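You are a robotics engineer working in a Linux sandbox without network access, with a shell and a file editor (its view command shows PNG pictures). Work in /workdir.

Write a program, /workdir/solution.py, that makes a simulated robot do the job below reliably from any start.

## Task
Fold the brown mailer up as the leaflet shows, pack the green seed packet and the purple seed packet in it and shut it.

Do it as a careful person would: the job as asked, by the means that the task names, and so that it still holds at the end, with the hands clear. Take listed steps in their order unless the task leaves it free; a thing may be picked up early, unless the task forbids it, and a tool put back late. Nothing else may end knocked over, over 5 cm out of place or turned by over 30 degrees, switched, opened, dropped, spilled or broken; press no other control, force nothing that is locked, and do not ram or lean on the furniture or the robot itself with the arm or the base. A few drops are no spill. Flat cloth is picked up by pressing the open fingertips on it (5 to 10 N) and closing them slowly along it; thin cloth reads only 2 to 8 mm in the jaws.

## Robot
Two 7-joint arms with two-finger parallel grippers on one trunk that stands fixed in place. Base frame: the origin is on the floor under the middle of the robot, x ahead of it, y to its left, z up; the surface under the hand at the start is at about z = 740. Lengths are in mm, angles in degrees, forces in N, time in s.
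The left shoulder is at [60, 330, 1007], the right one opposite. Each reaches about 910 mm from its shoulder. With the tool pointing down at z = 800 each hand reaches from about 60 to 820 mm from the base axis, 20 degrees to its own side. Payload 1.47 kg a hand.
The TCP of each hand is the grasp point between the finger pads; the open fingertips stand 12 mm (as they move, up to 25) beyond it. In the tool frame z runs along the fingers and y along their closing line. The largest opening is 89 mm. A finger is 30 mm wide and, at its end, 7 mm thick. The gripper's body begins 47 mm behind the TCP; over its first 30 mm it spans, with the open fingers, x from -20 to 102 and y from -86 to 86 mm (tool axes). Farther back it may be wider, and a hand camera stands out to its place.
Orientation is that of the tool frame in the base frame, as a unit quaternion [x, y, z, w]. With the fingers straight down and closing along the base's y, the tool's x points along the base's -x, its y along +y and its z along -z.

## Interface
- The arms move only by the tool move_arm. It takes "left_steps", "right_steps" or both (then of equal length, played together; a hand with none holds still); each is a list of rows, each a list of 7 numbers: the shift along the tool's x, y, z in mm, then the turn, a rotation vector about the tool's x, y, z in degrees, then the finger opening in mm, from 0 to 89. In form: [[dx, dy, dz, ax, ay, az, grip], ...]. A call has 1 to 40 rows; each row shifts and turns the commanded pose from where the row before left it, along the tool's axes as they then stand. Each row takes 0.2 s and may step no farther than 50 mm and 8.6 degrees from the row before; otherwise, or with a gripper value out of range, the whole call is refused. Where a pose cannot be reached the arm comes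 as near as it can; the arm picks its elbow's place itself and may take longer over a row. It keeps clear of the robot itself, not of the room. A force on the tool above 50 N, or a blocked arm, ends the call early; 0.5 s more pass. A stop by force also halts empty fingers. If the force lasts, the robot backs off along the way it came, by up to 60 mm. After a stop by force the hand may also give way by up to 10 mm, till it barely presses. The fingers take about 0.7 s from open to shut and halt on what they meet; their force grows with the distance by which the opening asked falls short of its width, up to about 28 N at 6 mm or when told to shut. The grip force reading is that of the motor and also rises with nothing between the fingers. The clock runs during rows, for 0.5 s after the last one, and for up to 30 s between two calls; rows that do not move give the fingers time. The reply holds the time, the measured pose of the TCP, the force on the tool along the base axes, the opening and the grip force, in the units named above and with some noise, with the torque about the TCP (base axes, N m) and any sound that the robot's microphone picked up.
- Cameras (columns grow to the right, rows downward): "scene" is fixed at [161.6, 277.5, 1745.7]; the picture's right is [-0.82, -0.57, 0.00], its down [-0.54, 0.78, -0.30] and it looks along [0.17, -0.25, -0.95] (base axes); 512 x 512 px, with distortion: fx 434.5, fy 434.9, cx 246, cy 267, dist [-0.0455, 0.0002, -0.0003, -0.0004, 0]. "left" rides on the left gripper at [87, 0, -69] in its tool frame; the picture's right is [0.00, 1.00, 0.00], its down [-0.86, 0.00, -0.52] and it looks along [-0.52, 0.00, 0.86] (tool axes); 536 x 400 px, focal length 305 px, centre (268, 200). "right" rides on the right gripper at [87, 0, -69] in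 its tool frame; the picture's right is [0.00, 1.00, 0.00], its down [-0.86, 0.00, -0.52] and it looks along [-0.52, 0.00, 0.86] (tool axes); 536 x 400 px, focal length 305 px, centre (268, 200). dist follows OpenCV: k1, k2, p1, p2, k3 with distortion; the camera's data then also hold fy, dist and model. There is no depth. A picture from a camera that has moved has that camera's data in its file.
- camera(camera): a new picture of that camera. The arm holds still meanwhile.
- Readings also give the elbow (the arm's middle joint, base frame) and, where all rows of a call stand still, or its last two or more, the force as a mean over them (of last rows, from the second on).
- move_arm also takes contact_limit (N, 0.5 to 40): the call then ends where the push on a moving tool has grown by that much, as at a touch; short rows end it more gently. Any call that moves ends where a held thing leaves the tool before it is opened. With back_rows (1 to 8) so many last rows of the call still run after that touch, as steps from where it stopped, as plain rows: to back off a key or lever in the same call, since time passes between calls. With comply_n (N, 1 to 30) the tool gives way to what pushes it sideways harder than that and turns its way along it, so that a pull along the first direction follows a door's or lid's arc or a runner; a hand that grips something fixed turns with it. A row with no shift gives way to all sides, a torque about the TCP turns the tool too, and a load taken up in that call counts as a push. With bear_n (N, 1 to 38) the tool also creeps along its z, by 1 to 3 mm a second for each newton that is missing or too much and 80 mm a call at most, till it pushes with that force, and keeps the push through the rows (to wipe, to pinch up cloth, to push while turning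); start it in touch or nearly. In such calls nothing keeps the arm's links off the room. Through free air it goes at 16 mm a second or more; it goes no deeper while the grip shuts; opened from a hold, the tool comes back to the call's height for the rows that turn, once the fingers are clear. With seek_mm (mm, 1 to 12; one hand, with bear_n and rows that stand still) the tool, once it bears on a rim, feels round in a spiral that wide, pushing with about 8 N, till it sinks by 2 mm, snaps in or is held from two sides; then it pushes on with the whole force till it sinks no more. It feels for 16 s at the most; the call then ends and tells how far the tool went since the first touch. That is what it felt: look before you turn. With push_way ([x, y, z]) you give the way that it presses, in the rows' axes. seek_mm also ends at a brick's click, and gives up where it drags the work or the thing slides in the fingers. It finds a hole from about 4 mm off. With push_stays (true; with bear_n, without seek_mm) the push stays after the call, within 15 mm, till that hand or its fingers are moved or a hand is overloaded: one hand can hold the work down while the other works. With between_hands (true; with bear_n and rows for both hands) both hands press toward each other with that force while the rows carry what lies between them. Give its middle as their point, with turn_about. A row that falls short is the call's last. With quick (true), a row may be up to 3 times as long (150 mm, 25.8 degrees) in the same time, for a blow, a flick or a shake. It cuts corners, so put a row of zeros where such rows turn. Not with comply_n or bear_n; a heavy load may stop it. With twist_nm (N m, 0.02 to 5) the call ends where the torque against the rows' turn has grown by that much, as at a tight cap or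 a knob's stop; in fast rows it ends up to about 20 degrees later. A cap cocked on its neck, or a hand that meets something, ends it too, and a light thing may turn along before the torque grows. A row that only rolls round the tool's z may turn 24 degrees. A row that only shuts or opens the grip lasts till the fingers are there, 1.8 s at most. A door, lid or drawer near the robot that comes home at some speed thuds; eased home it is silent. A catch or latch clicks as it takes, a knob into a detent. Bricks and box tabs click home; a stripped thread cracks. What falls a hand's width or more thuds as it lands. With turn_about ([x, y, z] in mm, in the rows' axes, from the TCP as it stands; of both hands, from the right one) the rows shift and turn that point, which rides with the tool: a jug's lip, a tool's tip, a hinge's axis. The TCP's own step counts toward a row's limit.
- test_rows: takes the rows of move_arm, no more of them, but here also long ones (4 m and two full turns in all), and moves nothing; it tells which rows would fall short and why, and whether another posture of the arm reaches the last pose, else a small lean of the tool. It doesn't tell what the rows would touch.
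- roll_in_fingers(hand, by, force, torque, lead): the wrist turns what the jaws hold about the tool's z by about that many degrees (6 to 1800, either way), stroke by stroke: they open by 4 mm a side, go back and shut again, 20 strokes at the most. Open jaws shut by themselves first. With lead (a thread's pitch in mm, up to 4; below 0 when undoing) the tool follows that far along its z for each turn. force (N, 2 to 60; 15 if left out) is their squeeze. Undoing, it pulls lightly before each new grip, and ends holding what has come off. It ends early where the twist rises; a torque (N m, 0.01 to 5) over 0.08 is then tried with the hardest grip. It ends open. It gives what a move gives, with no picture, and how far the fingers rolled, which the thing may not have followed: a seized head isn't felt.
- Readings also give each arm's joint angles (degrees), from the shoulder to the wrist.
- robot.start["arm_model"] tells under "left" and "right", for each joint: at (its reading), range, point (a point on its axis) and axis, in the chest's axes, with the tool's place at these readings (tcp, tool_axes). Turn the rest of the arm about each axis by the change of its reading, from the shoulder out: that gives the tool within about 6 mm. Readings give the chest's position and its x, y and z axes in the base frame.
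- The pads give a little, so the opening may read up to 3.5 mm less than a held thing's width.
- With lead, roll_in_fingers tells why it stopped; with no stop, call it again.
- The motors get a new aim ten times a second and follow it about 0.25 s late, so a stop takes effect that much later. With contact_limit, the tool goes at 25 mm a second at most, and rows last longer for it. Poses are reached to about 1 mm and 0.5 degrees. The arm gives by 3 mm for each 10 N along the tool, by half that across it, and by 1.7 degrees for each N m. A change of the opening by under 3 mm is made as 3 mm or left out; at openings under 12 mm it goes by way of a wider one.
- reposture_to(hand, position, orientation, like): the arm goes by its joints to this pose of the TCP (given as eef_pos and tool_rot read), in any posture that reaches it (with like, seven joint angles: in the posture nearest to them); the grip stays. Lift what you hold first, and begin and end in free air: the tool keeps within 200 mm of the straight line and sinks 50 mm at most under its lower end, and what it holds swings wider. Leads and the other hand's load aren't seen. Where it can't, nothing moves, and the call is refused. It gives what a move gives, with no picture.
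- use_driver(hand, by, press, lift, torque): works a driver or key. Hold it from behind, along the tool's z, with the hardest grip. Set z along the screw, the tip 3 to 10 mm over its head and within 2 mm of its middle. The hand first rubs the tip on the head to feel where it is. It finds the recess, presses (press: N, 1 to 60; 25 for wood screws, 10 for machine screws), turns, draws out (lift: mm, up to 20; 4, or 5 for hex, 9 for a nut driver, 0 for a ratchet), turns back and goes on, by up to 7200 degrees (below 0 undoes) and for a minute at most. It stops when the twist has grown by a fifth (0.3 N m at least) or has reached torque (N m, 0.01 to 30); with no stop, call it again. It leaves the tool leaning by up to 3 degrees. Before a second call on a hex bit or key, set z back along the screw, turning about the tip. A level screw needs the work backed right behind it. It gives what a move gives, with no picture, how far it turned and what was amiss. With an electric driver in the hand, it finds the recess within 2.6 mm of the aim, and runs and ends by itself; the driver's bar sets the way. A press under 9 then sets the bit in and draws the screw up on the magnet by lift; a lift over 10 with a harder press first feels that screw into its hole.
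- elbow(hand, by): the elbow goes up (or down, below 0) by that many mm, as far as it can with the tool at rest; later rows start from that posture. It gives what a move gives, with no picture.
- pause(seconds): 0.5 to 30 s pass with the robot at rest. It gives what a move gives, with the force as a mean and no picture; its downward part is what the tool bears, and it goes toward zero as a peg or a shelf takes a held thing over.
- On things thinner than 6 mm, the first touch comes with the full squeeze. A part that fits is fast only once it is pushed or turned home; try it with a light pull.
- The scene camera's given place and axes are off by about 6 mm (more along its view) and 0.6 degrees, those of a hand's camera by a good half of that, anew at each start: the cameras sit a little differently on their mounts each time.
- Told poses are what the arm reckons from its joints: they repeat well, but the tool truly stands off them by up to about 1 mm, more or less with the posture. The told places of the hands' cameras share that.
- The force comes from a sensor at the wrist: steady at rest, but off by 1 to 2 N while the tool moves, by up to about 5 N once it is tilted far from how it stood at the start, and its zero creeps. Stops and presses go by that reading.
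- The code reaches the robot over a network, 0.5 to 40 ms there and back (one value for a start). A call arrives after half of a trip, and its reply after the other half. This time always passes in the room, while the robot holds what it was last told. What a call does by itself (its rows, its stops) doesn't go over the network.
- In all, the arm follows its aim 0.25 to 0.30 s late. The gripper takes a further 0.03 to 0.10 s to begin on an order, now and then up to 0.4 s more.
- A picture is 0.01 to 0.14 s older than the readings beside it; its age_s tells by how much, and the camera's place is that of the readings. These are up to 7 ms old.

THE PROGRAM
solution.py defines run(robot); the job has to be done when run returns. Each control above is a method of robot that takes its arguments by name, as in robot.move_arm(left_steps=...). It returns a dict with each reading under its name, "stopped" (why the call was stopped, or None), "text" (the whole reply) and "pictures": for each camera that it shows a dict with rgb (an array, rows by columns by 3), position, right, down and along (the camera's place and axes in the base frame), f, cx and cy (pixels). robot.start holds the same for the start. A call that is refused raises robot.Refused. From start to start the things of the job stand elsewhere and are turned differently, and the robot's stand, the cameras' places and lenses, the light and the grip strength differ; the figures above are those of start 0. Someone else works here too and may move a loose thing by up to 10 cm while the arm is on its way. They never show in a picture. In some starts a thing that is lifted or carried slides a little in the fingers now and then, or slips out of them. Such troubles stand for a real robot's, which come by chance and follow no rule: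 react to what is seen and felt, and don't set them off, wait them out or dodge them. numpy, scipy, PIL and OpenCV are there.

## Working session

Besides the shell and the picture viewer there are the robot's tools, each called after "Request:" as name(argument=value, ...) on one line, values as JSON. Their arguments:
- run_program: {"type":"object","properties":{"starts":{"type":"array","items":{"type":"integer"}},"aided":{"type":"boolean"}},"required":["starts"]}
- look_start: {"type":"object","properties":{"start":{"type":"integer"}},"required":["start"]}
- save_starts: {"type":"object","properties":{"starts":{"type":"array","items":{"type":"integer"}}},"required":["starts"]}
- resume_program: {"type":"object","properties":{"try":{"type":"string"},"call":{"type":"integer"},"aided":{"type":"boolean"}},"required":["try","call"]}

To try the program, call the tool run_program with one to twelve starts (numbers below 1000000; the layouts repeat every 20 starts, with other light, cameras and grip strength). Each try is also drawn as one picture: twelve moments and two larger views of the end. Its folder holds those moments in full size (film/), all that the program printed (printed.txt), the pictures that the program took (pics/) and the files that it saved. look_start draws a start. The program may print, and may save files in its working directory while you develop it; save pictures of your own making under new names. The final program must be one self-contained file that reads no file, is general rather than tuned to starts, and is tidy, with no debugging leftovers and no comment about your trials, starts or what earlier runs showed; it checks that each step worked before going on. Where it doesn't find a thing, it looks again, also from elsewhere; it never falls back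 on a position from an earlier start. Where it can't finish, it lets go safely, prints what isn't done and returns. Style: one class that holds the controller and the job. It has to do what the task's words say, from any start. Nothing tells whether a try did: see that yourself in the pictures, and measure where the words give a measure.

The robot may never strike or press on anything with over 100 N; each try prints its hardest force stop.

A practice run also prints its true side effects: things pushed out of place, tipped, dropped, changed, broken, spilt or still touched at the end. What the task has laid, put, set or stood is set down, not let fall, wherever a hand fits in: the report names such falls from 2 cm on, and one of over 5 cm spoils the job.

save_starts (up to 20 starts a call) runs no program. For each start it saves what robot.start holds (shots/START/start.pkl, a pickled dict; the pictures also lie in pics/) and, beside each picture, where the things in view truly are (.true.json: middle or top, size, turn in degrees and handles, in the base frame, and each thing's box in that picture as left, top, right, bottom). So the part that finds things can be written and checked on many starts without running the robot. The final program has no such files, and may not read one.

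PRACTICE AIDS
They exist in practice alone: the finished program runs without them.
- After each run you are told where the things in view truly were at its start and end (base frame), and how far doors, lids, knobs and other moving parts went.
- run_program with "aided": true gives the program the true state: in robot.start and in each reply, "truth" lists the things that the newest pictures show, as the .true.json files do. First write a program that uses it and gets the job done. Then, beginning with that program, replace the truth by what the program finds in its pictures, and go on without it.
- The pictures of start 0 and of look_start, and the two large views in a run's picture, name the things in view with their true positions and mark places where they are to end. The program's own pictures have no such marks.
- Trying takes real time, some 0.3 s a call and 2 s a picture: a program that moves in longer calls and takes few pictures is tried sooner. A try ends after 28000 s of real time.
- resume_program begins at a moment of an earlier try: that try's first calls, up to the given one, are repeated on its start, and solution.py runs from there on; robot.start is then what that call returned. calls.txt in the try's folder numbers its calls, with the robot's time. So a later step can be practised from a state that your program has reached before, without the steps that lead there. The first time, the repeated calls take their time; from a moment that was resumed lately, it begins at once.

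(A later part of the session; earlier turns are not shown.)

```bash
        joints = self.solve(hand, position[None], axes[None])[0][0]
        if np.abs(joints - self.joints(hand)).max() > 30 and not self.load[hand]:
            self.reading = self.robot.reposture_to(
                hand=hand, position=position.tolist(), like=joints.tolist(),
                orientation=Rotation.from_matrix(axes).as_quat().tolist())

    def withdraw(self, hand):
        """Takes an idle hand up and out of the way."""
        goal = (vec(330, 420 * SIGN[hand], self.table + 330), down(0), self.aim[hand][2])
        way = self.route(hand, goal) if np.linalg.norm(self.aim[hand][0] - goal[0]) > 5 else None
        if way:
            self.move({hand: way}, step=45, sweep=8.5)

    def back_off(self):
        """Lets go of everything and draws both hands out of the work, for a fresh try."""
        for hand in sorted(SIGN, key=lambda h: self.duty[h] is not None):
            try:
                self.aim[hand] = opened(self.measured(hand), self.aim[hand][2])
                if self.load[hand] and self.reading[hand + '_width'] > 10:
                    self.move({hand: [moved(self.aim[hand], (self.table - self.aim[hand][0][2]) * Z)]}, limit=4)
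                    self.set_grip(hand, 62)
                elif self.aim[hand][2] < 10 and self.reading[hand + '_width'] > 1.5:
                    self.set_grip(hand, self.reading[hand + '_width'] + 18)
                self.load[hand] = self.duty[hand] = None
                position, axes, _ = self.aim[hand]
                if position[2] < self.table + 200:
                    self.move({hand: [moved(self.aim[hand], 35 * Z - 50 * axes[:, 2])]}, step=12)
            except (RuntimeError, self.robot.Refused) as trouble:
                print(f'backing off: {trouble}')
            self.load[hand] = self.duty[hand] = None
E
cat > src/d2_finding.py <<'E'

    def glance(self, hand, *folds):
        """Measures the mailer from where the hand stands; folds are (name, low, high) to search.

        False, with nothing changed, if the picture doesn't bear the result out.
        """
        view = self.snap(hand)
        place, angles = self.place, dict(self.angles)
        for moved_away in (False, True):
            if moved_away:
                self.search([view], place, (120, 120, 48))
            self.fit([view], (14, 7))
            for name, low, high in folds:
                self.scan(view, name, low, high)
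            if self.fit([view]) > 0.55:
                self.note_packets([view])
                return True
            self.place, self.angles = place, dict(angles)
        return False

    def look(self, hand, *folds):
        """Measures the mailer from above, trying other places if need be."""
        s = SIGN[hand]
        eyes = [(-15, 110 * s, 330), (-100, 130 * s, 330), (-15, 200 * s, 320), (-150, 40 * s, 360), (90, 160 * s, 350)]
        for first in range(3):
            poses = [self.world(looking(vec(*eye), (0, 35 * s, 20), azimuth * s))
                     for eye in eyes[first:] + eyes[:first] for azimuth in (90, 50, 0, -45)]
            self.travel(hand, *(pose for pose, spare in zip(poses, self.spare(hand, poses)) if spare > 15))
            if self.glance(hand, *folds):
                return
            if not self.duty[OTHER[hand]]:
                self.withdraw(OTHER[hand])
        raise RuntimeError('the mailer is not seen as it should be')

    def overview(self, sides, x=440):
        """Pictures of the table from high up, each hand at the given y."""
        views = []
        for hand, y in sides.items():
            eye = vec(x, y, self.table + 450)
            self.travel(hand, *(looking(eye, eye - Z, azimuth, 89) for azimuth in (0, 30, -30)))
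            views.append(self.snap(hand))
            self.set_grip(hand, 0)
            views.append(self.snap(hand))
        return views

    def survey(self):
        """Finds the flat blank, calibrates both cameras on it, and maps the table."""
        views = []
        self.place = None
        for left, right, x in ((270, -150, 440), (80, -330, 520), (450, 20, 520)):
            views += self.overview({'right': right, 'left': left} if right < 0 else {'left': left, 'right': right}, x)
            self.search(views[::2], vec(450, 50, 0), (280, 460, 180))
            if self.fit(views[::2], (14, 9, 6)) > 0.3:
                break
            self.place = None
        else:
            raise RuntimeError('no flat mailer in sight')
        self.angles = dict.fromkeys(NAMES, 0.0)
        for hand in SIGN:
            self.withdraw(OTHER[hand])
            shoulder, middle = self.arms[hand]['point'][0], self.world((vec(60, 0, 330), np.eye(3), 0))[0]
            away = (middle - shoulder) * (1, 1, 0)
            eye = middle - max(0, np.linalg.norm(away) - 560) * unit(away)
            for way in (-1, 1):
                self.travel(hand, *(looking(eye, eye - Z, bearing(away) + way * a) for a in (70, 50, 30)))
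                views.append(self.snap(hand))
        self.balance(views)
        self.survey_views = views
        self.calibrate()
        self.blocked[:] = True
        self.note_packets(views)
        self.map_table(views)

    def balance(self, views):
        """Takes each camera's colour cast out, by the colour of the card."""
        points = carried(self.shape(), FACE_PANEL, FACE_POINT)
        for hand in SIGN:
            colours = []
            for view in (v for v in views if v['hand'] == hand):
                pixels = self.project(view, points)
                pixels = np.round(pixels[sample(view['card'], pixels) > 0.99]).astype(int)
                colours += list(view['rgb'][pixels[:, 1], pixels[:, 0]])
            if len(colours) > 50:
                self.white[hand] = vec(175, 145, 103) / np.median(colours, axis=0)
        for view in views:
            self.develop(view)

    def calibrate(self):
        if self.fit(self.survey_views, (12, 9, 6, 4, 3), calibrate=True) < 0.75:
            self.mount = {hand: np.zeros(6) for hand in SIGN}
            raise RuntimeError('the pictures of the blank do not agree')

    def map_table(self, views):
        """Marks as blocked all that no view shows to be bare table, mailer or packet."""
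        floor = np.dstack([MAP_POINTS, np.full(self.blocked.shape, self.table)])
        bare = np.any([sample(view['table'], self.project(view, floor)) > 0.9 for view in views], axis=0)
        bare = cv2.morphologyEx(np.uint8(bare), cv2.MORPH_OPEN, np.ones((2, 2), np.uint8)) > 0
        own = distance_to(map_of(np.vstack([mailer_points(self.shape())]
                                           + [packet_points(p) for p in self.packets.values()]))) < 13
        free = cv2.morphologyEx(np.uint8(bare | own), cv2.MORPH_CLOSE, np.ones((5, 5), np.uint8))
        parts = cv2.connectedComponents(free)[1]
        free = parts == map_value(parts, self.place)
        top = cv2.fillConvexPoly(np.zeros(free.shape, np.uint8), cv2.convexHull(cv2.findNonZero(np.uint8(free & bare))), 1)
        # Between the robot and the table's front edge there is neither table nor obstacle.
        front = np.where(top.any(0), top.argmax(0), len(top))
        front = np.minimum(front, np.median(front[front < len(top)]) + 4)
        self.support = distance_to(top == 0) > 8
        self.blocked = ~free & (np.arange(len(top))[:, None] > front + 1)
        self.heights = self.height_map(0)

    def height_map(self, margin):
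        """How high the hands must keep: things near free table count as low, those further in as tall."""
        inside = distance_to(distance_to(self.blocked) > margin)
        return np.where(inside > 0, np.clip(1.4 * inside, 100, 260), -2.0)

    def with_packets(self, heights, margin=5):
        held = list(self.load.values()) + self.packed
        loose = [packet_points(place) for colour, place in self.packets.items() if colour not in held]
        if not loose:
            return heights
        return np.maximum(heights, np.where(distance_to(map_of(np.vstack(loose))) <= margin, PACKET[2], -2))

    def packet_overlap(self, view, outline, middle, axes):
        """Intersection over union of a blob's outline and a packet's, as the view would show it."""
        hull = cv2.convexHull(np.float32(self.project(view, middle + (CORNERS * PACKET / 2) @ axes.T)))
        shared = cv2.intersectConvexConvex(hull, outline)[0]
        return shared / (cv2.contourArea(hull) + cv2.contourArea(outline) - shared + 1e-9)

    @staticmethod
    def blobs(view, colour):
        """Convex outlines of the patches of a colour."""
        mask = cv2.morphologyEx(np.uint8(view[colour]), cv2.MORPH_OPEN, np.ones((2, 2), np.uint8))
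        mask = cv2.morphologyEx(mask, cv2.MORPH_CLOSE, np.ones((7, 7), np.uint8))
        hulls = map(cv2.convexHull, cv2.findContours(mask, cv2.RETR_EXTERNAL, cv2.CHAIN_APPROX_SIMPLE)[0])
        return [np.float32(hull) for hull in hulls if cv2.contourArea(hull) > 600]

    @staticmethod
    def climb(score, start, step):
        """The values near start with the best score, and that score."""
        simplex = start + np.vstack([np.zeros(len(start)), np.diag(step)])
        best = minimize(lambda v: -score(v), start, method='Nelder-Mead',
                        options=dict(initial_simplex=simplex, xatol=0.2, fatol=1e-3))
        return best.x, -best.fun

    def find_packet(self, view, colour, bottom=0):
        """(match, place) of the packet of a colour lying flat at that height, best match first."""
        found = []
        for outline in self.blobs(view, colour):
            corners = outline.reshape(-1, 2)
            middle = corners.mean(0)
            ring = middle + (corners - middle) * 1.25
            if sum(sample(view[key], ring) for key in ('table', 'card')).mean() < 0.5:
                continue
            ray = vec(*(middle - (view['cx'], view['cy'])) / view['f'], 1) @ view['axes']
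            z = self.table + bottom + PACKET[2] / 2
            x, y, _ = view['position'] + ray * (z - view['position'][2]) / min(ray[2], -0.1)

            def score(v):
                return self.packet_overlap(view, outline, vec(v[0], v[1], z), turn(Z, v[2]))

            start = max((vec(x, y, yaw) for yaw in range(0, 180, 20)), key=score)
            if score(start) > 0.4:
                place, match = self.climb(score, start, (6, 6, 10))
                found.append((match, place))
        return sorted((f for f in found if f[0] > 0.84), key=lambda f: -f[0])

    def note_packets(self, views):
        """Keeps the places of the loose packets up to date."""
        for colour in COLOURS:
            if colour not in self.packed and colour not in self.load.values():
                found = [f for view in views for f in self.find_packet(view, colour)]
                if found:
                    self.packets[colour] = max(found, key=lambda f: f[0])[1]

    # --------------------------------------------------------------------------- planning

    def workable(self, strokes, places, least):
        """At which places the arms can make these strokes with that many degrees to spare."""
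        good = np.ones(len(places), bool)
        for hand, poses in strokes:
            if good.any():
                positions = spread(np.array([p[0] for p in poses]), places[good]) + self.table * Z
                tools = turn(Z, places[good, 2])[:, None] @ np.array([p[1] for p in poses])
                joints, spare = self.solve(hand, positions.reshape(-1, 3), tools.reshape(-1, 3, 3))
                wrist = joints[:, 6].reshape(-1, len(poses))
                good[good] = (spare.reshape(-1, len(poses)).min(1) > least) & (np.ptp(wrist, axis=1) < 150)
        return good

    def carrier(self, place):
        """A hand that can take the mailer from where it is to a place, or None."""
        places = self.place + np.linspace(0, 1, 4)[:, None] * (place - self.place)
        for hand in sorted(SIGN, key=lambda h: (self.duty[h] != 'pinch', -SIGN[h] * place[1])):
            pose = wall_pinch(SIGN[hand]) if self.angles['front wall'] > 45 else SLIDE
            poses = [self.world(pose, p) for p in places]
            joints, spare = self.solve(hand, np.array([p[0] for p in poses]), np.array([p[1] for p in poses]))
            if spare.min() > 8 and np.ptp(joints[:, 6]) < 150:
                return hand
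        return None

    def best_place(self, step, side, heights, least):
        """(cost, place, points swept) for the nearest place with room and reach for a step, or None."""
        strokes, feet = needs(step, side)
        body = mailer_points(folded(self.angles))[::3]
        cloud = np.vstack([body] + [box_points(hand_boxes(pose), CORNERS) for _, poses in strokes for pose in poses])
        places = np.vstack([self.place, grid(np.arange(280, 561, 15), np.arange(-200, 361, 15), np.arange(-40, 61, 10))])
        places = places[map_value(self.support, spread(np.c_[feet, np.zeros(len(feet))], places)).all(1)]
        for points in (cloud[::7], cloud):
            places = places[(points[:, 2] + 1 > map_value(heights, spread(points, places))).all(1)]
        costs = np.linalg.norm((places - self.place) * (1, 1, 2.5), axis=1)
        for batch in np.array_split(np.argsort(costs), len(places) // 60 + 1):
            for i in batch[self.workable(strokes, places[batch], least)]:
                way = self.place + np.linspace(0, 1, 6)[:, None] * (places[i] - self.place)
                passed = spread(body, way)
                crossed = (passed[..., 2] < map_value(heights, passed)).sum(1)
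                if costs[i] == 0 or (crossed.max() <= crossed[0] and self.carrier(places[i])):
                    return costs[i], places[i], np.vstack([*passed, spread(cloud, places[i])[0]])
        return None

    def station(self, step, sides):
        """Puts the mailer where one of these hands can do a step, and returns that hand.

        Packets that leave no such place are moved out of the way first.
        """
        for spare_packets, margin, least in ((True, 10, 15), (False, 10, 15), (False, 3, 6)):
            heights = self.height_map(margin)
            heights = self.with_packets(heights, margin + 3) if spare_packets else heights
            plans = {side: self.best_place(step, side, heights, least) for side in sides}
            plans = {side: plan for side, plan in plans.items() if plan}
            if plans:
                break
        else:
            raise RuntimeError('there is no room on the table for this step')
        side = min(plans, key=lambda s: plans[s][0] + 60 * (self.duty[s] == 'pinch'))
        cost, place, swept = plans[side]
        if not spare_packets:
            room = distance_to(map_of(swept[swept[:, 2] < PACKET[2] + 8]))
            for colour in list(self.packets):
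                if colour not in self.packed and map_value(room, packet_points(self.packets[colour])).min() < 16:
                    self.park(colour, room, place)
        if cost > 0:
            self.bring(place)
        return side
E
cat > src/e_job.py <<'E'

    # ---------------------------------------------------------------- holding the mailer

    def hover(self, hand, pose):
        """Takes a hand to a mailer-frame pose, and makes sure there that the mailer hasn't moved."""
        for _ in range(3):
            place = self.place
            self.travel(hand, self.world(pose))
            if self.duty[OTHER[hand]]:
                return
            if not self.glance(hand):
                self.look(hand)
            elif np.abs(self.place - place).max() < 5:
                self.place = place
                return
        raise RuntimeError('the mailer does not keep its place')

    def hold(self, hand, pose, push):
        """Presses the mailer down on the table."""
        self.hover(hand, moved(pose, 55 * Z))
        self.go(hand, [moved(pose, 15 * Z)], step=20)
        self.tare(hand)
        self.duty[hand] = 'press'
        self.go(hand, [moved(pose, -8 * Z)], step=4, limit=3)
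        self.bear(hand, push)
        return lowest_tip(self.local(self.measured(hand)))[2] - lowest_tip(pose)[2]

    def pinch(self, hand):
        """Takes the front wall between the fingers; the other hand then lets go of it."""
        if self.duty[hand] == 'pinch':
            return
        s = SIGN[hand]
        pose = opened(wall_pinch(s), 40)
        entry = moved(pose, -30 * cosd(self.angles['front wall']) * X)
        self.hover(hand, moved(entry, (0, 14 * s, 60)))
        self.duty[hand] = 'pinch'
        self.ease(hand, [entry], limit=8)
        self.go(hand, [opened(pose, 14)])
        self.tare(hand)
        if not 1.2 < self.set_grip(hand, 0) < 6:
            raise RuntimeError('the fingers missed the front wall')
        self.angles['front wall'] = 90.0
        if self.duty[OTHER[hand]] == 'pinch':
            self.let_go(OTHER[hand])
        self.bear(hand, 8, level=False)

    def let_go(self, hand):
        if self.duty[hand] == 'pinch':
            self.nudge(hand, 2 * Z)
            self.set_grip(hand, 30)
            self.nudge(hand, (0, 15 * SIGN[hand], 65), step=20)
        elif self.duty[hand]:
            self.bear(hand, 5)
            self.nudge(hand, 45 * Z, step=12)
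        self.duty[hand] = None

    def bring(self, place):
        """Slides the mailer to a place: by its front wall, or pressed under the fingertips while flat."""
        hand = self.carrier(place)
        flat = self.angles['front wall'] < 45
        if flat:
            self.hold(hand, SLIDE, 10)
        else:
            self.pinch(hand)
            self.nudge(hand, 3 * Z)
        grasp, start = self.local(self.aim[hand]), self.place
        self.move({hand: [self.world(grasp, start + k * (place - start)) for k in np.linspace(0, 1, 7)[1:]]},
                  step=12, sweep=4)
        self.place = place
        if flat:
            self.let_go(hand)
        elif self.reading[hand + '_width'] < 1.2:
            raise RuntimeError('the front wall slipped out of the fingers')
        else:
            self.bear(hand, 8, level=False)
        self.look(hand if flat else OTHER[hand])
        if np.abs((self.place - place) * (1, 1, 2.5)).max() > 10:
            raise RuntimeError('the mailer did not follow the hand')

    def drive_home(self, hand, poses, most, seconds):
        """Drives a fold on until it resists, and holds it there so that the crease sets."""
        for pose in poses:
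            self.go(hand, [pose], step=8)
            if np.linalg.norm(self.force(hand)) > most:
                break
        self.reading = self.robot.pause(seconds=seconds)

    def check(self, name, least):
        if self.angles[name] < least:
            raise RuntimeError(f'the {name} stands at {self.angles[name]:.0f} degrees only')

    # ---------------------------------------------------------------------------- folding

    def fold_front(self, attempt):
        """A pad bites the front wall's edge and lifts it; the finger then folds it well over."""
        if attempt:
            self.look('right', ('front wall', 0, 100))
        hand = self.station('front', SIGN)
        s, holder = SIGN[hand], OTHER[hand]
        height = self.hold(holder, BASE_HOLD, 25) + 0.9
        if abs(height) > 1.5 and not attempt:
            self.table += height
            self.calibrate()
        self.travel(hand, self.world(moved(front_bite(s), (-6, 0, 70))))
        self.glance(hand, ('front wall', 0, 100))
        for bite in (11, 13, 15):
            if self.angles['front wall'] > 11:
                break
            self.lift_edge(hand, bite)
            self.glance(hand, ('front wall', 0, 40))
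        self.check('front wall', 11)
        start = max(15, self.angles['front wall'] - 15)
        self.go(hand, [moved(front_push(s, start), (-14, 0, 30)), moved(front_push(s, start), -8 * X)], step=15)
        self.tare(hand)
        self.go(hand, [front_push(s, a) for a in np.arange(start, 141, 5)], step=8)
        self.drive_home(hand, [front_push(s, a) for a in (145, 149, 153, 157)], 15, 15 + 5 * attempt)
        self.go(hand, [front_push(s, a) for a in range(145, 60, -10)], step=12)
        self.nudge(hand, 60 * Z)
        self.angles.update({'front wall': 85.0, 'left front ear': -20.0, 'right front ear': -20.0})
        self.look(hand, ('front wall', 0, 100), ('left front ear', -50, 10), ('right front ear', -50, 10))
        self.check('front wall', 72)
        self.let_go(holder)

    def lift_edge(self, hand, bite):
        pose = moved(front_bite(SIGN[hand]), -6 * X)
        self.go(hand, [moved(pose, 25 * Z), moved(pose, 5 * Z)], step=15)
        self.tare(hand)
        self.nudge(hand, -6 * Z, step=3)
        self.bear(hand, 2.5, level=False)
        self.nudge(hand, 6 * X, step=3)
        for _ in range(10):
            push, _, weight = self.force(hand) * (-1, 1, 1)
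            missing = bite - (push - 0.5 * max(0, weight))
            if missing < 0.7:
                break
            self.nudge(hand, (min(2, 0.6 * missing), 0, np.clip(0.2 * (weight - 2), -0.5, 0.5)))
        pose = self.local(self.aim[hand])
        self.go(hand, [moved(pose, (60 - 60 * cosd(a), 0, 60 * sind(a) + 1)) for a in (12, 24, 36, 48)], step=20)
        self.nudge(hand, (-38, 0, 0), step=10)

    def fold_back(self, attempt):
        """The crease is broken by swinging the base up; then the wall is pushed well over."""
        self.look('right' if attempt else self.idle_hand(), ('back wall', 0, 100), ('front wall', 40, 100))
        hand = self.station('back', SIGN)
        s, holder = SIGN[hand], OTHER[hand]
        self.pinch(hand)
        self.look(holder)
        if self.angles['back wall'] < 25:
            self.hold(holder, back_hold(-s), 18)
            grasp = moved(self.local(self.aim[hand]), 2 * Z)
            self.go(hand, [base_raised(grasp, a) for a in range(0, 101, 10)], step=15, rest=10)
            self.go(hand, [base_raised(grasp, a) for a in range(90, 29, -10)], step=15)
            self.let_go(holder)
            self.go(hand, [base_raised(grasp, a) for a in (20, 10, 0)], step=10)
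            self.angles['back wall'] = 40.0
            self.look(holder, ('back wall', 0, 70))
            self.check('back wall', 25)
        self.hold(holder, side_hold(-s), 25)
        self.let_go(hand)
        self.look(hand)
        start = min(self.angles['back wall'] - 8, 65)
        entry = moved(back_push(s, start), 14 * X)
        self.travel(hand, self.world(moved(entry, (0, 55 * s, 10))))
        self.go(hand, [entry])
        self.tare(hand)
        self.go(hand, [back_push(s, a) for a in np.arange(start, 141, 5)], step=15)
        self.drive_home(hand, [back_push(s, a) for a in (145, 149, 153, 157)], 13, 15 + 5 * attempt)
        self.go(hand, [back_push(s, a) for a in (145, 135)] + [moved(back_push(s, 135), (50, 0, 20)),
                                                              moved(back_push(s, 135), (105, 0, 45))], step=12)
        self.angles.update({'back wall': 85.0, 'left back ear': -10.0, 'right back ear': -10.0})
        self.look(hand, ('back wall', 20, 100), ('left back ear', -50, 10), ('right back ear', -50, 10))
        self.check('back wall', 80)
        self.pinch(hand)
        self.let_go(holder)

    def idle_hand(self):
        return min(SIGN, key=lambda hand: (self.duty[hand] is not None, -SIGN[hand] * self.place[1]))

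    def take_up(self, step, sides, *folds):
        """Readies a step on one of these sides: the mailer placed, and pinched by the other hand."""
        hand = self.station(step, sides)
        self.pinch(OTHER[hand])
        self.look(hand, *((f'{hand} {name}', low, high) for name, low, high in folds))
        return hand

    def sides_without(self, part):
        return [side for side in SIGN if f'{side} {part}' not in self.done]

    def fold_ears(self, attempt):
        """A fingertip sweeps each ear of one side almost flat against its wall."""
        if attempt:
            self.look(self.idle_hand())
        hand = self.take_up('ears', self.sides_without('ears'), ('front ear', -50, 120), ('back ear', -50, 120))
        self.turn_ears_in(hand)
        self.done.add(f'{hand} ears')

    def turn_ears_in(self, hand):
        s, ears = SIGN[hand], {f'{hand} back ear': 1, f'{hand} front ear': -1}
        for seconds in (6, 20, 30):
            short = [name for name in ears if self.angles[name] < 87]
            if not short:
                return
            for name in short:
                start = np.clip(self.angles[name] - 25, -60, 30)
                way = [ear_push(s, ears[name], a) for a in (*np.linspace(start, 90, 10), *range(95, 166, 10))]
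                self.travel(hand, self.world(moved(way[0], (0, 25 * s, 70))))
                self.go(hand, way[:1], step=15)
                self.go(hand, way[1:], step=10)
                self.reading = self.robot.pause(seconds=seconds)
                self.go(hand, way[-2:9:-1] + [moved(way[10], (0, 15 * s, 5)), moved(way[10], (0, 60 * s, 70))], step=15)
                self.angles[name] = 92.0
            self.look(hand, *((name, -50, 120) for name in ears))
        for name in ears:
            self.check(name, 84)

    def fold_side(self, attempt):
        """Stands one side wall up, rolls its inner wall down over the ears and seats the tab."""
        if attempt:
            self.look(self.idle_hand(), *((f'{side} {part}', 0, 100) for side in self.sides_without('side')
                                          for part in ('wall', 'inner wall')))
        hand = self.take_up('side', self.sides_without('side'))
        s, holder, wall = SIGN[hand], OTHER[hand], f'{hand} wall'
        if self.angles[wall] < 30:
            self.look(hand, (f'{hand} front ear', 40, 120), (f'{hand} back ear', 40, 120))
            self.turn_ears_in(hand)
            sweep, grasp = side_sweep(s), self.local(self.aim[holder])
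            self.travel(hand, self.world(moved(sweep[0], 60 * Z)))
            tilted = moved(swung(grasp, -78.5 * s * Y, turn(X, 10 * s)), 2 * Z)
            self.move({hand: [self.world(sweep[0])], holder: [self.world(tilted)]}, step=15, sweep=3)
            self.go(hand, sweep[1:2], step=10)
            self.move({hand: [self.world(sweep[2])], holder: [self.world(grasp)]}, sweep=3)
            self.bear(holder, 12, level=False)
            self.go(hand, sweep[3:5], step=10)
            self.ease(hand, sweep[5:], limit=15)
            self.reading = self.robot.pause(seconds=5)
            self.go(hand, sweep[-2:5:-1] + [side_pose(s, 130, 100, 45, 0), side_pose(s, 170, 130, 45, 0)], step=15)
            self.angles.update({wall: 50.0, f'{hand} rim': 25.0, f'{hand} inner wall': 25.0})
            self.look(hand, (wall, 0, 90), (f'{hand} inner wall', 0, 70))
            self.check(wall, 30)
        roll, clicks = side_roll(s), self.clicks
        self.travel(hand, self.world(moved(roll[0], (0, 10 * s, 55))))
        self.go(hand, roll[:1], step=15)
        self.go(hand, roll[1:6], step=10)
        self.ease(hand, roll[6:], limit=25, sweep=4)
        self.set_grip(hand, 0)
        self.go(hand, side_clamp(s), sweep=2, rest=1)
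        thickness = self.reading[hand + '_width']
        self.set_grip(hand, 25)
        self.nudge(hand, 66 * Z, step=20)
        if not 6 < thickness < 14:
            raise RuntimeError(f'the {hand} inner wall did not close up')
        self.set_grip(hand, 0)
        self.go(hand, [moved(side_seat(s), 3 * Z)], step=8)
        self.tare(hand)
        for push in (22, 32):
            if self.clicks == clicks or push == 22:
                self.bear(hand, push, level=False)
        self.nudge(hand, 50 * Z, step=15)
        self.angles.update({wall: 90.0, f'{hand} rim': 90.0, f'{hand} inner wall': 90.0, 'back wall': 90.0,
                            f'{hand} front ear': 90.0, f'{hand} back ear': 90.0})
        self.look(hand, (wall, 30, 94))
        self.check(wall, 85)
        self.done.add(f'{hand} side')

    # ---------------------------------------------------------------------------- packing

    def seek_packet(self, colour):
        """Looks over the table, from several places, for a packet that isn't where it was."""
        self.packets.pop(colour, None)
        for hand, y, x in (('right', -150, 440), ('left', 250, 440), ('right', -300, 520), ('right', 30, 360)):
            if not self.duty[hand]:
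                self.note_packets(self.overview({hand: y}, x))
            if colour in self.packets:
                return
        raise RuntimeError(f'the {colour} packet is not in sight')

    def grips_for(self, colour, hands):
        """(hand, pose) of the grips on a packet that the arms can make, the roomiest first."""
        x, y, yaw = self.packets[colour]
        grips = []
        for hand, way in ((hand, yaw + half) for hand in hands for half in (0, 180)):
            pose = packet_grip(x, y, way, self.table, 76)
            spare = self.spare(hand, [pose, moved(pose, 70 * Z)]).min()
            corners = box_points(hand_boxes(pose), CORNERS)
            room = min((corners[:, 2] - self.table - map_value(self.heights, corners)).min(), 0)
            room += min(box_distance(hand_boxes(pose), mailer_points(self.shape())) - 10, 0) * 10
            if spare > 5:
                grips.append((room + min(spare, 40) / 4, hand, pose))
        return [grip[1:] for grip in sorted(grips, key=lambda grip: -grip[0])]

    def pick(self, colour, hands):
        """Lifts a packet a little off the table with one of these hands, and returns that hand."""
        for _ in range(4):
            if colour not in self.packets:
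                self.seek_packet(colour)
            grips = self.grips_for(colour, hands)
            if not grips:
                raise RuntimeError(f'the {colour} packet is out of reach')
            hand, pose = grips[0]
            self.let_go(hand)
            self.travel(hand, moved(pose, 70 * Z))
            found = self.find_packet(self.snap(hand), colour)
            if not found:
                del self.packets[colour]
                continue
            x, y, yaw = self.packets[colour] = found[0][1]
            aimed = bearing(pose[1][:, 0])
            grip = packet_grip(x, y, aimed + wrap(2 * (yaw - aimed)) / 2, self.table, 76)
            if np.linalg.norm(grip[0] - pose[0]) < 20:
                break
        else:
            raise RuntimeError(f'the {colour} packet does not keep its place')
        self.move({hand: [moved(grip, 30 * Z)]}, step=20)
        if not self.move({hand: [grip]}, limit=6):
            raise RuntimeError(f'the fingers met something at the {colour} packet')
        self.load[hand] = colour
        if abs(self.set_grip(hand, 44) - PACKET[1]) > 5:
            raise RuntimeError(f'the fingers missed the {colour} packet')
        self.move({hand: [moved(self.aim[hand], 28 * Z)]}, step=10)
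        return hand

    def slide_in_hand(self, hand):
        """How far the held packet has slid toward the camera and downward."""
        view, (position, axes, _) = self.snap(hand), self.measured(hand)
        level = axes @ turn(Y, 15)
        middle = position + reach(PACKET[1]) * axes[:, 2] - 2 * level[:, 2]
        patches = self.blobs(view, self.load[hand])
        if not patches or self.reading[hand + '_width'] < PACKET[1] - 6:
            raise RuntimeError('the packet is no longer in the fingers')
        outline = max(patches, key=cv2.contourArea)
        (along, sunk, _), _ = self.climb(
            lambda v: self.packet_overlap(view, outline, middle + level @ vec(v[0], 0, v[1]), level @ turn(Y, v[2])),
            np.zeros(3), (5, 4, 6))
        return along, sunk

    def set_down(self, hand, grip, sunk):
        """Lowers the held packet until it rests, near the base-frame grip, and lets it go."""
        self.move({hand: [moved(grip, (10 + max(0, sunk)) * Z)]}, limit=4) and \
            self.move({hand: [moved(grip, -3 * Z)]}, step=3, limit=4)
        if self.measured(hand)[0][2] > grip[0][2] + 25:
            self.move({hand: [moved(self.aim[hand], 12 * Z)]})
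            return False
        self.set_grip(hand, 62)
        self.load[hand] = None
        self.move({hand: [moved(self.aim[hand], 75 * Z)]}, step=20)
        return True

    def park(self, colour, room, place):
        """Moves a packet to a free spot; room maps the distance from what must stay clear."""
        hand = self.pick(colour, SIGN)
        taken = self.with_packets(self.heights) > 0
        room = np.minimum.reduce([room, distance_to(taken), distance_to(~self.support) + 10,
                                  distance_to(map_of(mailer_points(self.shape())))])
        spots = MAP_POINTS[::3, ::3][room[::3, ::3] > 60]
        worth = np.minimum(np.linalg.norm(spots - place[:2], axis=1), 380) \
            - 0.3 * np.linalg.norm(spots - self.packets[colour][:2], axis=1)
        for x, y in spots[np.argsort(-worth)][:60:3]:
            for yaw in bearing(vec(x, y, 0) - self.arms[hand]['point'][0]) + vec(0, 45, -45, 90, -90):
                grip = packet_grip(x, y, yaw, self.table, 44)
                if self.clearance(hand, [moved(grip, 6 * Z)])[0] > 0:
                    self.travel(hand, moved(grip, 28 * Z))
                    self.set_down(hand, grip, 10)
                    self.packets[colour] = vec(x, y, yaw)
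                    self.note_packets([self.snap(hand)])
                    return
        raise RuntimeError(f'there is no free spot for the {colour} packet')

    def pack(self, attempt):
        """Lays the next packet in the middle of the box, the second on the first."""
        colour = next(c for c in COLOURS if c not in self.packed)
        bottom = CARD + PACKET[2] * len(self.packed)
        if attempt:
            self.look(self.idle_hand())
        if colour not in self.packets:
            self.seek_packet(colour)
        hands = sorted({hand for hand, _ in self.grips_for(colour, SIGN)},
                       key=lambda h: -SIGN[h] * (self.packets[colour][1] - self.place[1]))
        hand = self.station('pack', hands[:1] or ['right'])
        other = OTHER[hand]
        for h in SIGN:
            self.let_go(h)
        self.look(other)
        self.pick(colour, [hand])
        self.glance(other)
        self.withdraw(other)
        self.travel(hand, *(self.world(packet_grip(0, 165 * SIGN[hand], 180, z, 44)) for z in (28, 75)))
        for _ in range(3):
            along, sunk = self.slide_in_hand(hand)
            self.travel(hand, self.world(packet_grip(1 + along, 0, 180, 78 + max(0, sunk), 44)))
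            along, sunk = self.slide_in_hand(hand)
            grip = self.world(packet_grip(1 + along, 0, 180, bottom, 44))
            self.move({hand: [moved(grip, (self.aim[hand][0][2] - grip[0][2]) * Z)]})
            if self.set_down(hand, grip, sunk):
                break
        else:
            raise RuntimeError(f'the {colour} packet does not go in')
        self.look(hand)
        self.packed.append(colour)

    # --------------------------------------------------------------------------- shutting

    def turn_wing_in(self, hand):
        s, name = SIGN[hand], f'{hand} wing'
        for seconds in (5, 20, 30):
            if self.angles[name] >= 89:
                return
            start = np.clip(self.angles[name] - 25, 0, 45)
            way = [wing_push(s, a, self.angles['lid']) for a in (*np.linspace(start, 90, 8), *range(95, 166, 10))]
            entry = moved(way[0], 14 * X)
            self.travel(hand, self.world(moved(entry, (0, 40 * s, 10))))
            self.go(hand, [entry] + way, step=10)
            self.reading = self.robot.pause(seconds=seconds)
            self.go(hand, way[-2:7:-1] + [moved(way[8], (0, 15 * s, 5)), moved(way[8], (0, 70 * s, 45))], step=15)
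            self.angles[name] = 93.0
            self.look(hand, ('lid', -30, 30), (name, 0, 120))
        self.check(name, 86)

    def fold_wing(self, attempt):
        """Folds the first wing; its side is then free for a hand that holds the box by the rim."""
        if attempt:
            self.look(self.idle_hand())
        hand = self.take_up('wing', [OTHER[self.station('lid', SIGN)]], ('wing', 0, 120))
        self.turn_wing_in(hand)
        self.done.add(f'{hand} wing')

    def shut(self, attempt):
        """Folds the other wing, creases the flap, tucks it in and presses the lid home."""
        hand = self.sides_without('wing')[0]
        s, holder = SIGN[hand], OTHER[hand]
        if attempt:
            self.look(hand, ('lid', -50, 94), ('flap', 0, 110), (f'{hand} wing', 0, 120))
        if self.angles[f'{hand} wing'] < 45:
            self.station('lid', [hand])
        self.hold(holder, rim_hold(-s), 22)
        self.let_go(hand)
        self.look(hand)
        self.turn_wing_in(hand)
        if self.angles['flap'] < 45:
            self.crease_flap(hand)
        if self.angles['lid'] < 20:
            self.tip_lid(hand)
        lid, flap = self.angles['lid'], self.angles['flap']
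        entry = tuck_grip(s, lid, flap, np.interp(lid + flap, (90, 150), (-20, 10)), slack=16)
        self.travel(hand, self.world(moved(entry, 45 * Z)))
        self.ease(hand, [entry], limit=8)
        self.ease(hand, tuck_way(s), step=5, sweep=4)
        self.ease(hand, lid_way(s), step=5, sweep=4)
        self.go(hand, [lid_press(s, 94, 80, 0)], step=2, limit=6)
        self.nudge(hand, 60 * Z, step=15)
        self.angles.update({'lid': 90.0, 'flap': 90.0})
        self.let_go(holder)
        self.look(hand, ('lid', 10, 94))
        self.check('lid', 86)

    def crease_flap(self, hand):
        """Pinches the flap and lays the lid back under it."""
        s, lid = SIGN[hand], self.angles['lid']
        pose = flap_pinch(s, lid, lid + self.angles['flap'], 40)
        self.travel(hand, self.world(moved(pose, -50 * pose[1][:, 2])))
        self.ease(hand, [pose], limit=8)
        if not 1.2 < self.set_grip(hand, 0) < 6:
            raise RuntimeError('the fingers missed the flap')
        tilt = lid + self.angles['flap']
        self.go(hand, [flap_pinch(s, lid + k * (-90 - lid), tilt + k * (30 - tilt)) for k in np.linspace(0, 1, 11)],
                step=12, rest=15)
        self.go(hand, [flap_pinch(s, a, 28) for a in range(-80, -39, 10)], step=15)
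        self.set_grip(hand, 30)
        self.move({hand: [moved(self.aim[hand], -50 * self.aim[hand][1][:, 2])]})
        self.angles.update({'lid': -40.0, 'flap': 64.0})
        self.look(hand, ('lid', -70, 20), ('flap', 0, 100))
        self.check('flap', 45)

    def tip_lid(self, hand):
        """Pushes the lid far enough forward that it stays leaning over the box."""
        start = self.angles['lid']
        entry = moved(lid_push(start), 14 * X)
        self.travel(hand, self.world(moved(entry, 70 * Z)))
        self.go(hand, [entry], step=20)
        self.go(hand, [lid_push(a) for a in np.linspace(start, 70, 10)], step=15, rest=5)
        self.go(hand, [lid_push(a) for a in range(60, 11, -12)] + [moved(lid_push(12), (10, 0, 50))], step=15)
        self.angles['lid'] = 29.0
        self.look(hand, ('lid', -30, 60), ('flap', 30, 100))
        self.check('lid', 18)

    # ---------------------------------------------------------------------------- the job

    def steps(self):
        return [('find the mailer', lambda attempt: self.survey()),
                ('fold the front wall up', self.fold_front),
                ('fold the back wall up', self.fold_back),
                ('turn the first two ears in', self.fold_ears),
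                ('turn the other two ears in', self.fold_ears),
                ('fold the first side', self.fold_side),
                ('fold the second side', self.fold_side),
                ('pack the green packet', self.pack),
                ('pack the purple packet', self.pack),
                ('fold the first wing', self.fold_wing),
                ('shut the lid', self.shut)]

    def perform(self, title, step):
        """Tries a step several times, each try from a fresh look. True once it has worked."""
        for attempt in range(5):
            try:
                step(attempt)
                return True
            except (RuntimeError, self.robot.Refused) as trouble:
                print(f'{title}: {trouble}')
                self.back_off()
        return False

    def run(self):
        left = self.steps()
        while left and self.perform(*left[0]):
            left.pop(0)
        for hand in SIGN:
            self.withdraw(hand)
        print('Not done: ' + ', '.join(title for title, _ in left) if left else 'The mailer is packed and shut.')


def run(robot):
    Packer(robot).run()
E
python - <<'E'
s=open('/workdir/src/a_geometry.py').read()
s=s.replace("import numpy as np\n","import numpy as np\nfrom scipy.optimize import minimize\n").replace("X, Y, Z = np.eye(3)\n","COLOURS = ('green', 'purple')\nX, Y, Z = np.eye(3)\n")
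open('/workdir/src/a_geometry.py','w').write(s)
E
cat src/[a-e]*.py > /tmp/sol.py; wc /tmp/sol.py; python -c "
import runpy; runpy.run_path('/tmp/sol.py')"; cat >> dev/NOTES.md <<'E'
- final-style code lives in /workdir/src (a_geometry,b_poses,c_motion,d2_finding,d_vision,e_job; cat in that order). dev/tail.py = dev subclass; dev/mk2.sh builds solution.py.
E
```

```text
 1701  9942 83927 /tmp/sol.py
```

```bash
cd /workdir; ls; ls src dev; wc -l src/*.py
```

```text
dev
pics
runs
shots
solution.py
src
start0
dev:
bik.py
dry.py
e1.py
e10.py
e11.py
e12.py
e13.py
e2.py
e3.py
e4.py
e5.py
e6.py
e7.py
e8.py
e9.py
geom.py
lib0.py
lib1.py
m.py
map1.py
mk.sh
model.py
mont.py
rect.py
side2d.py
vt1.py

src:
a_geometry.py
b_poses.py
c_motion.py
d2_finding.py
d_vision.py
e_job.py
  249 src/a_geometry.py
  270 src/b_poses.py
  263 src/c_motion.py
  242 src/d2_finding.py
  156 src/d_vision.py
  521 src/e_job.py
 1701 total
```

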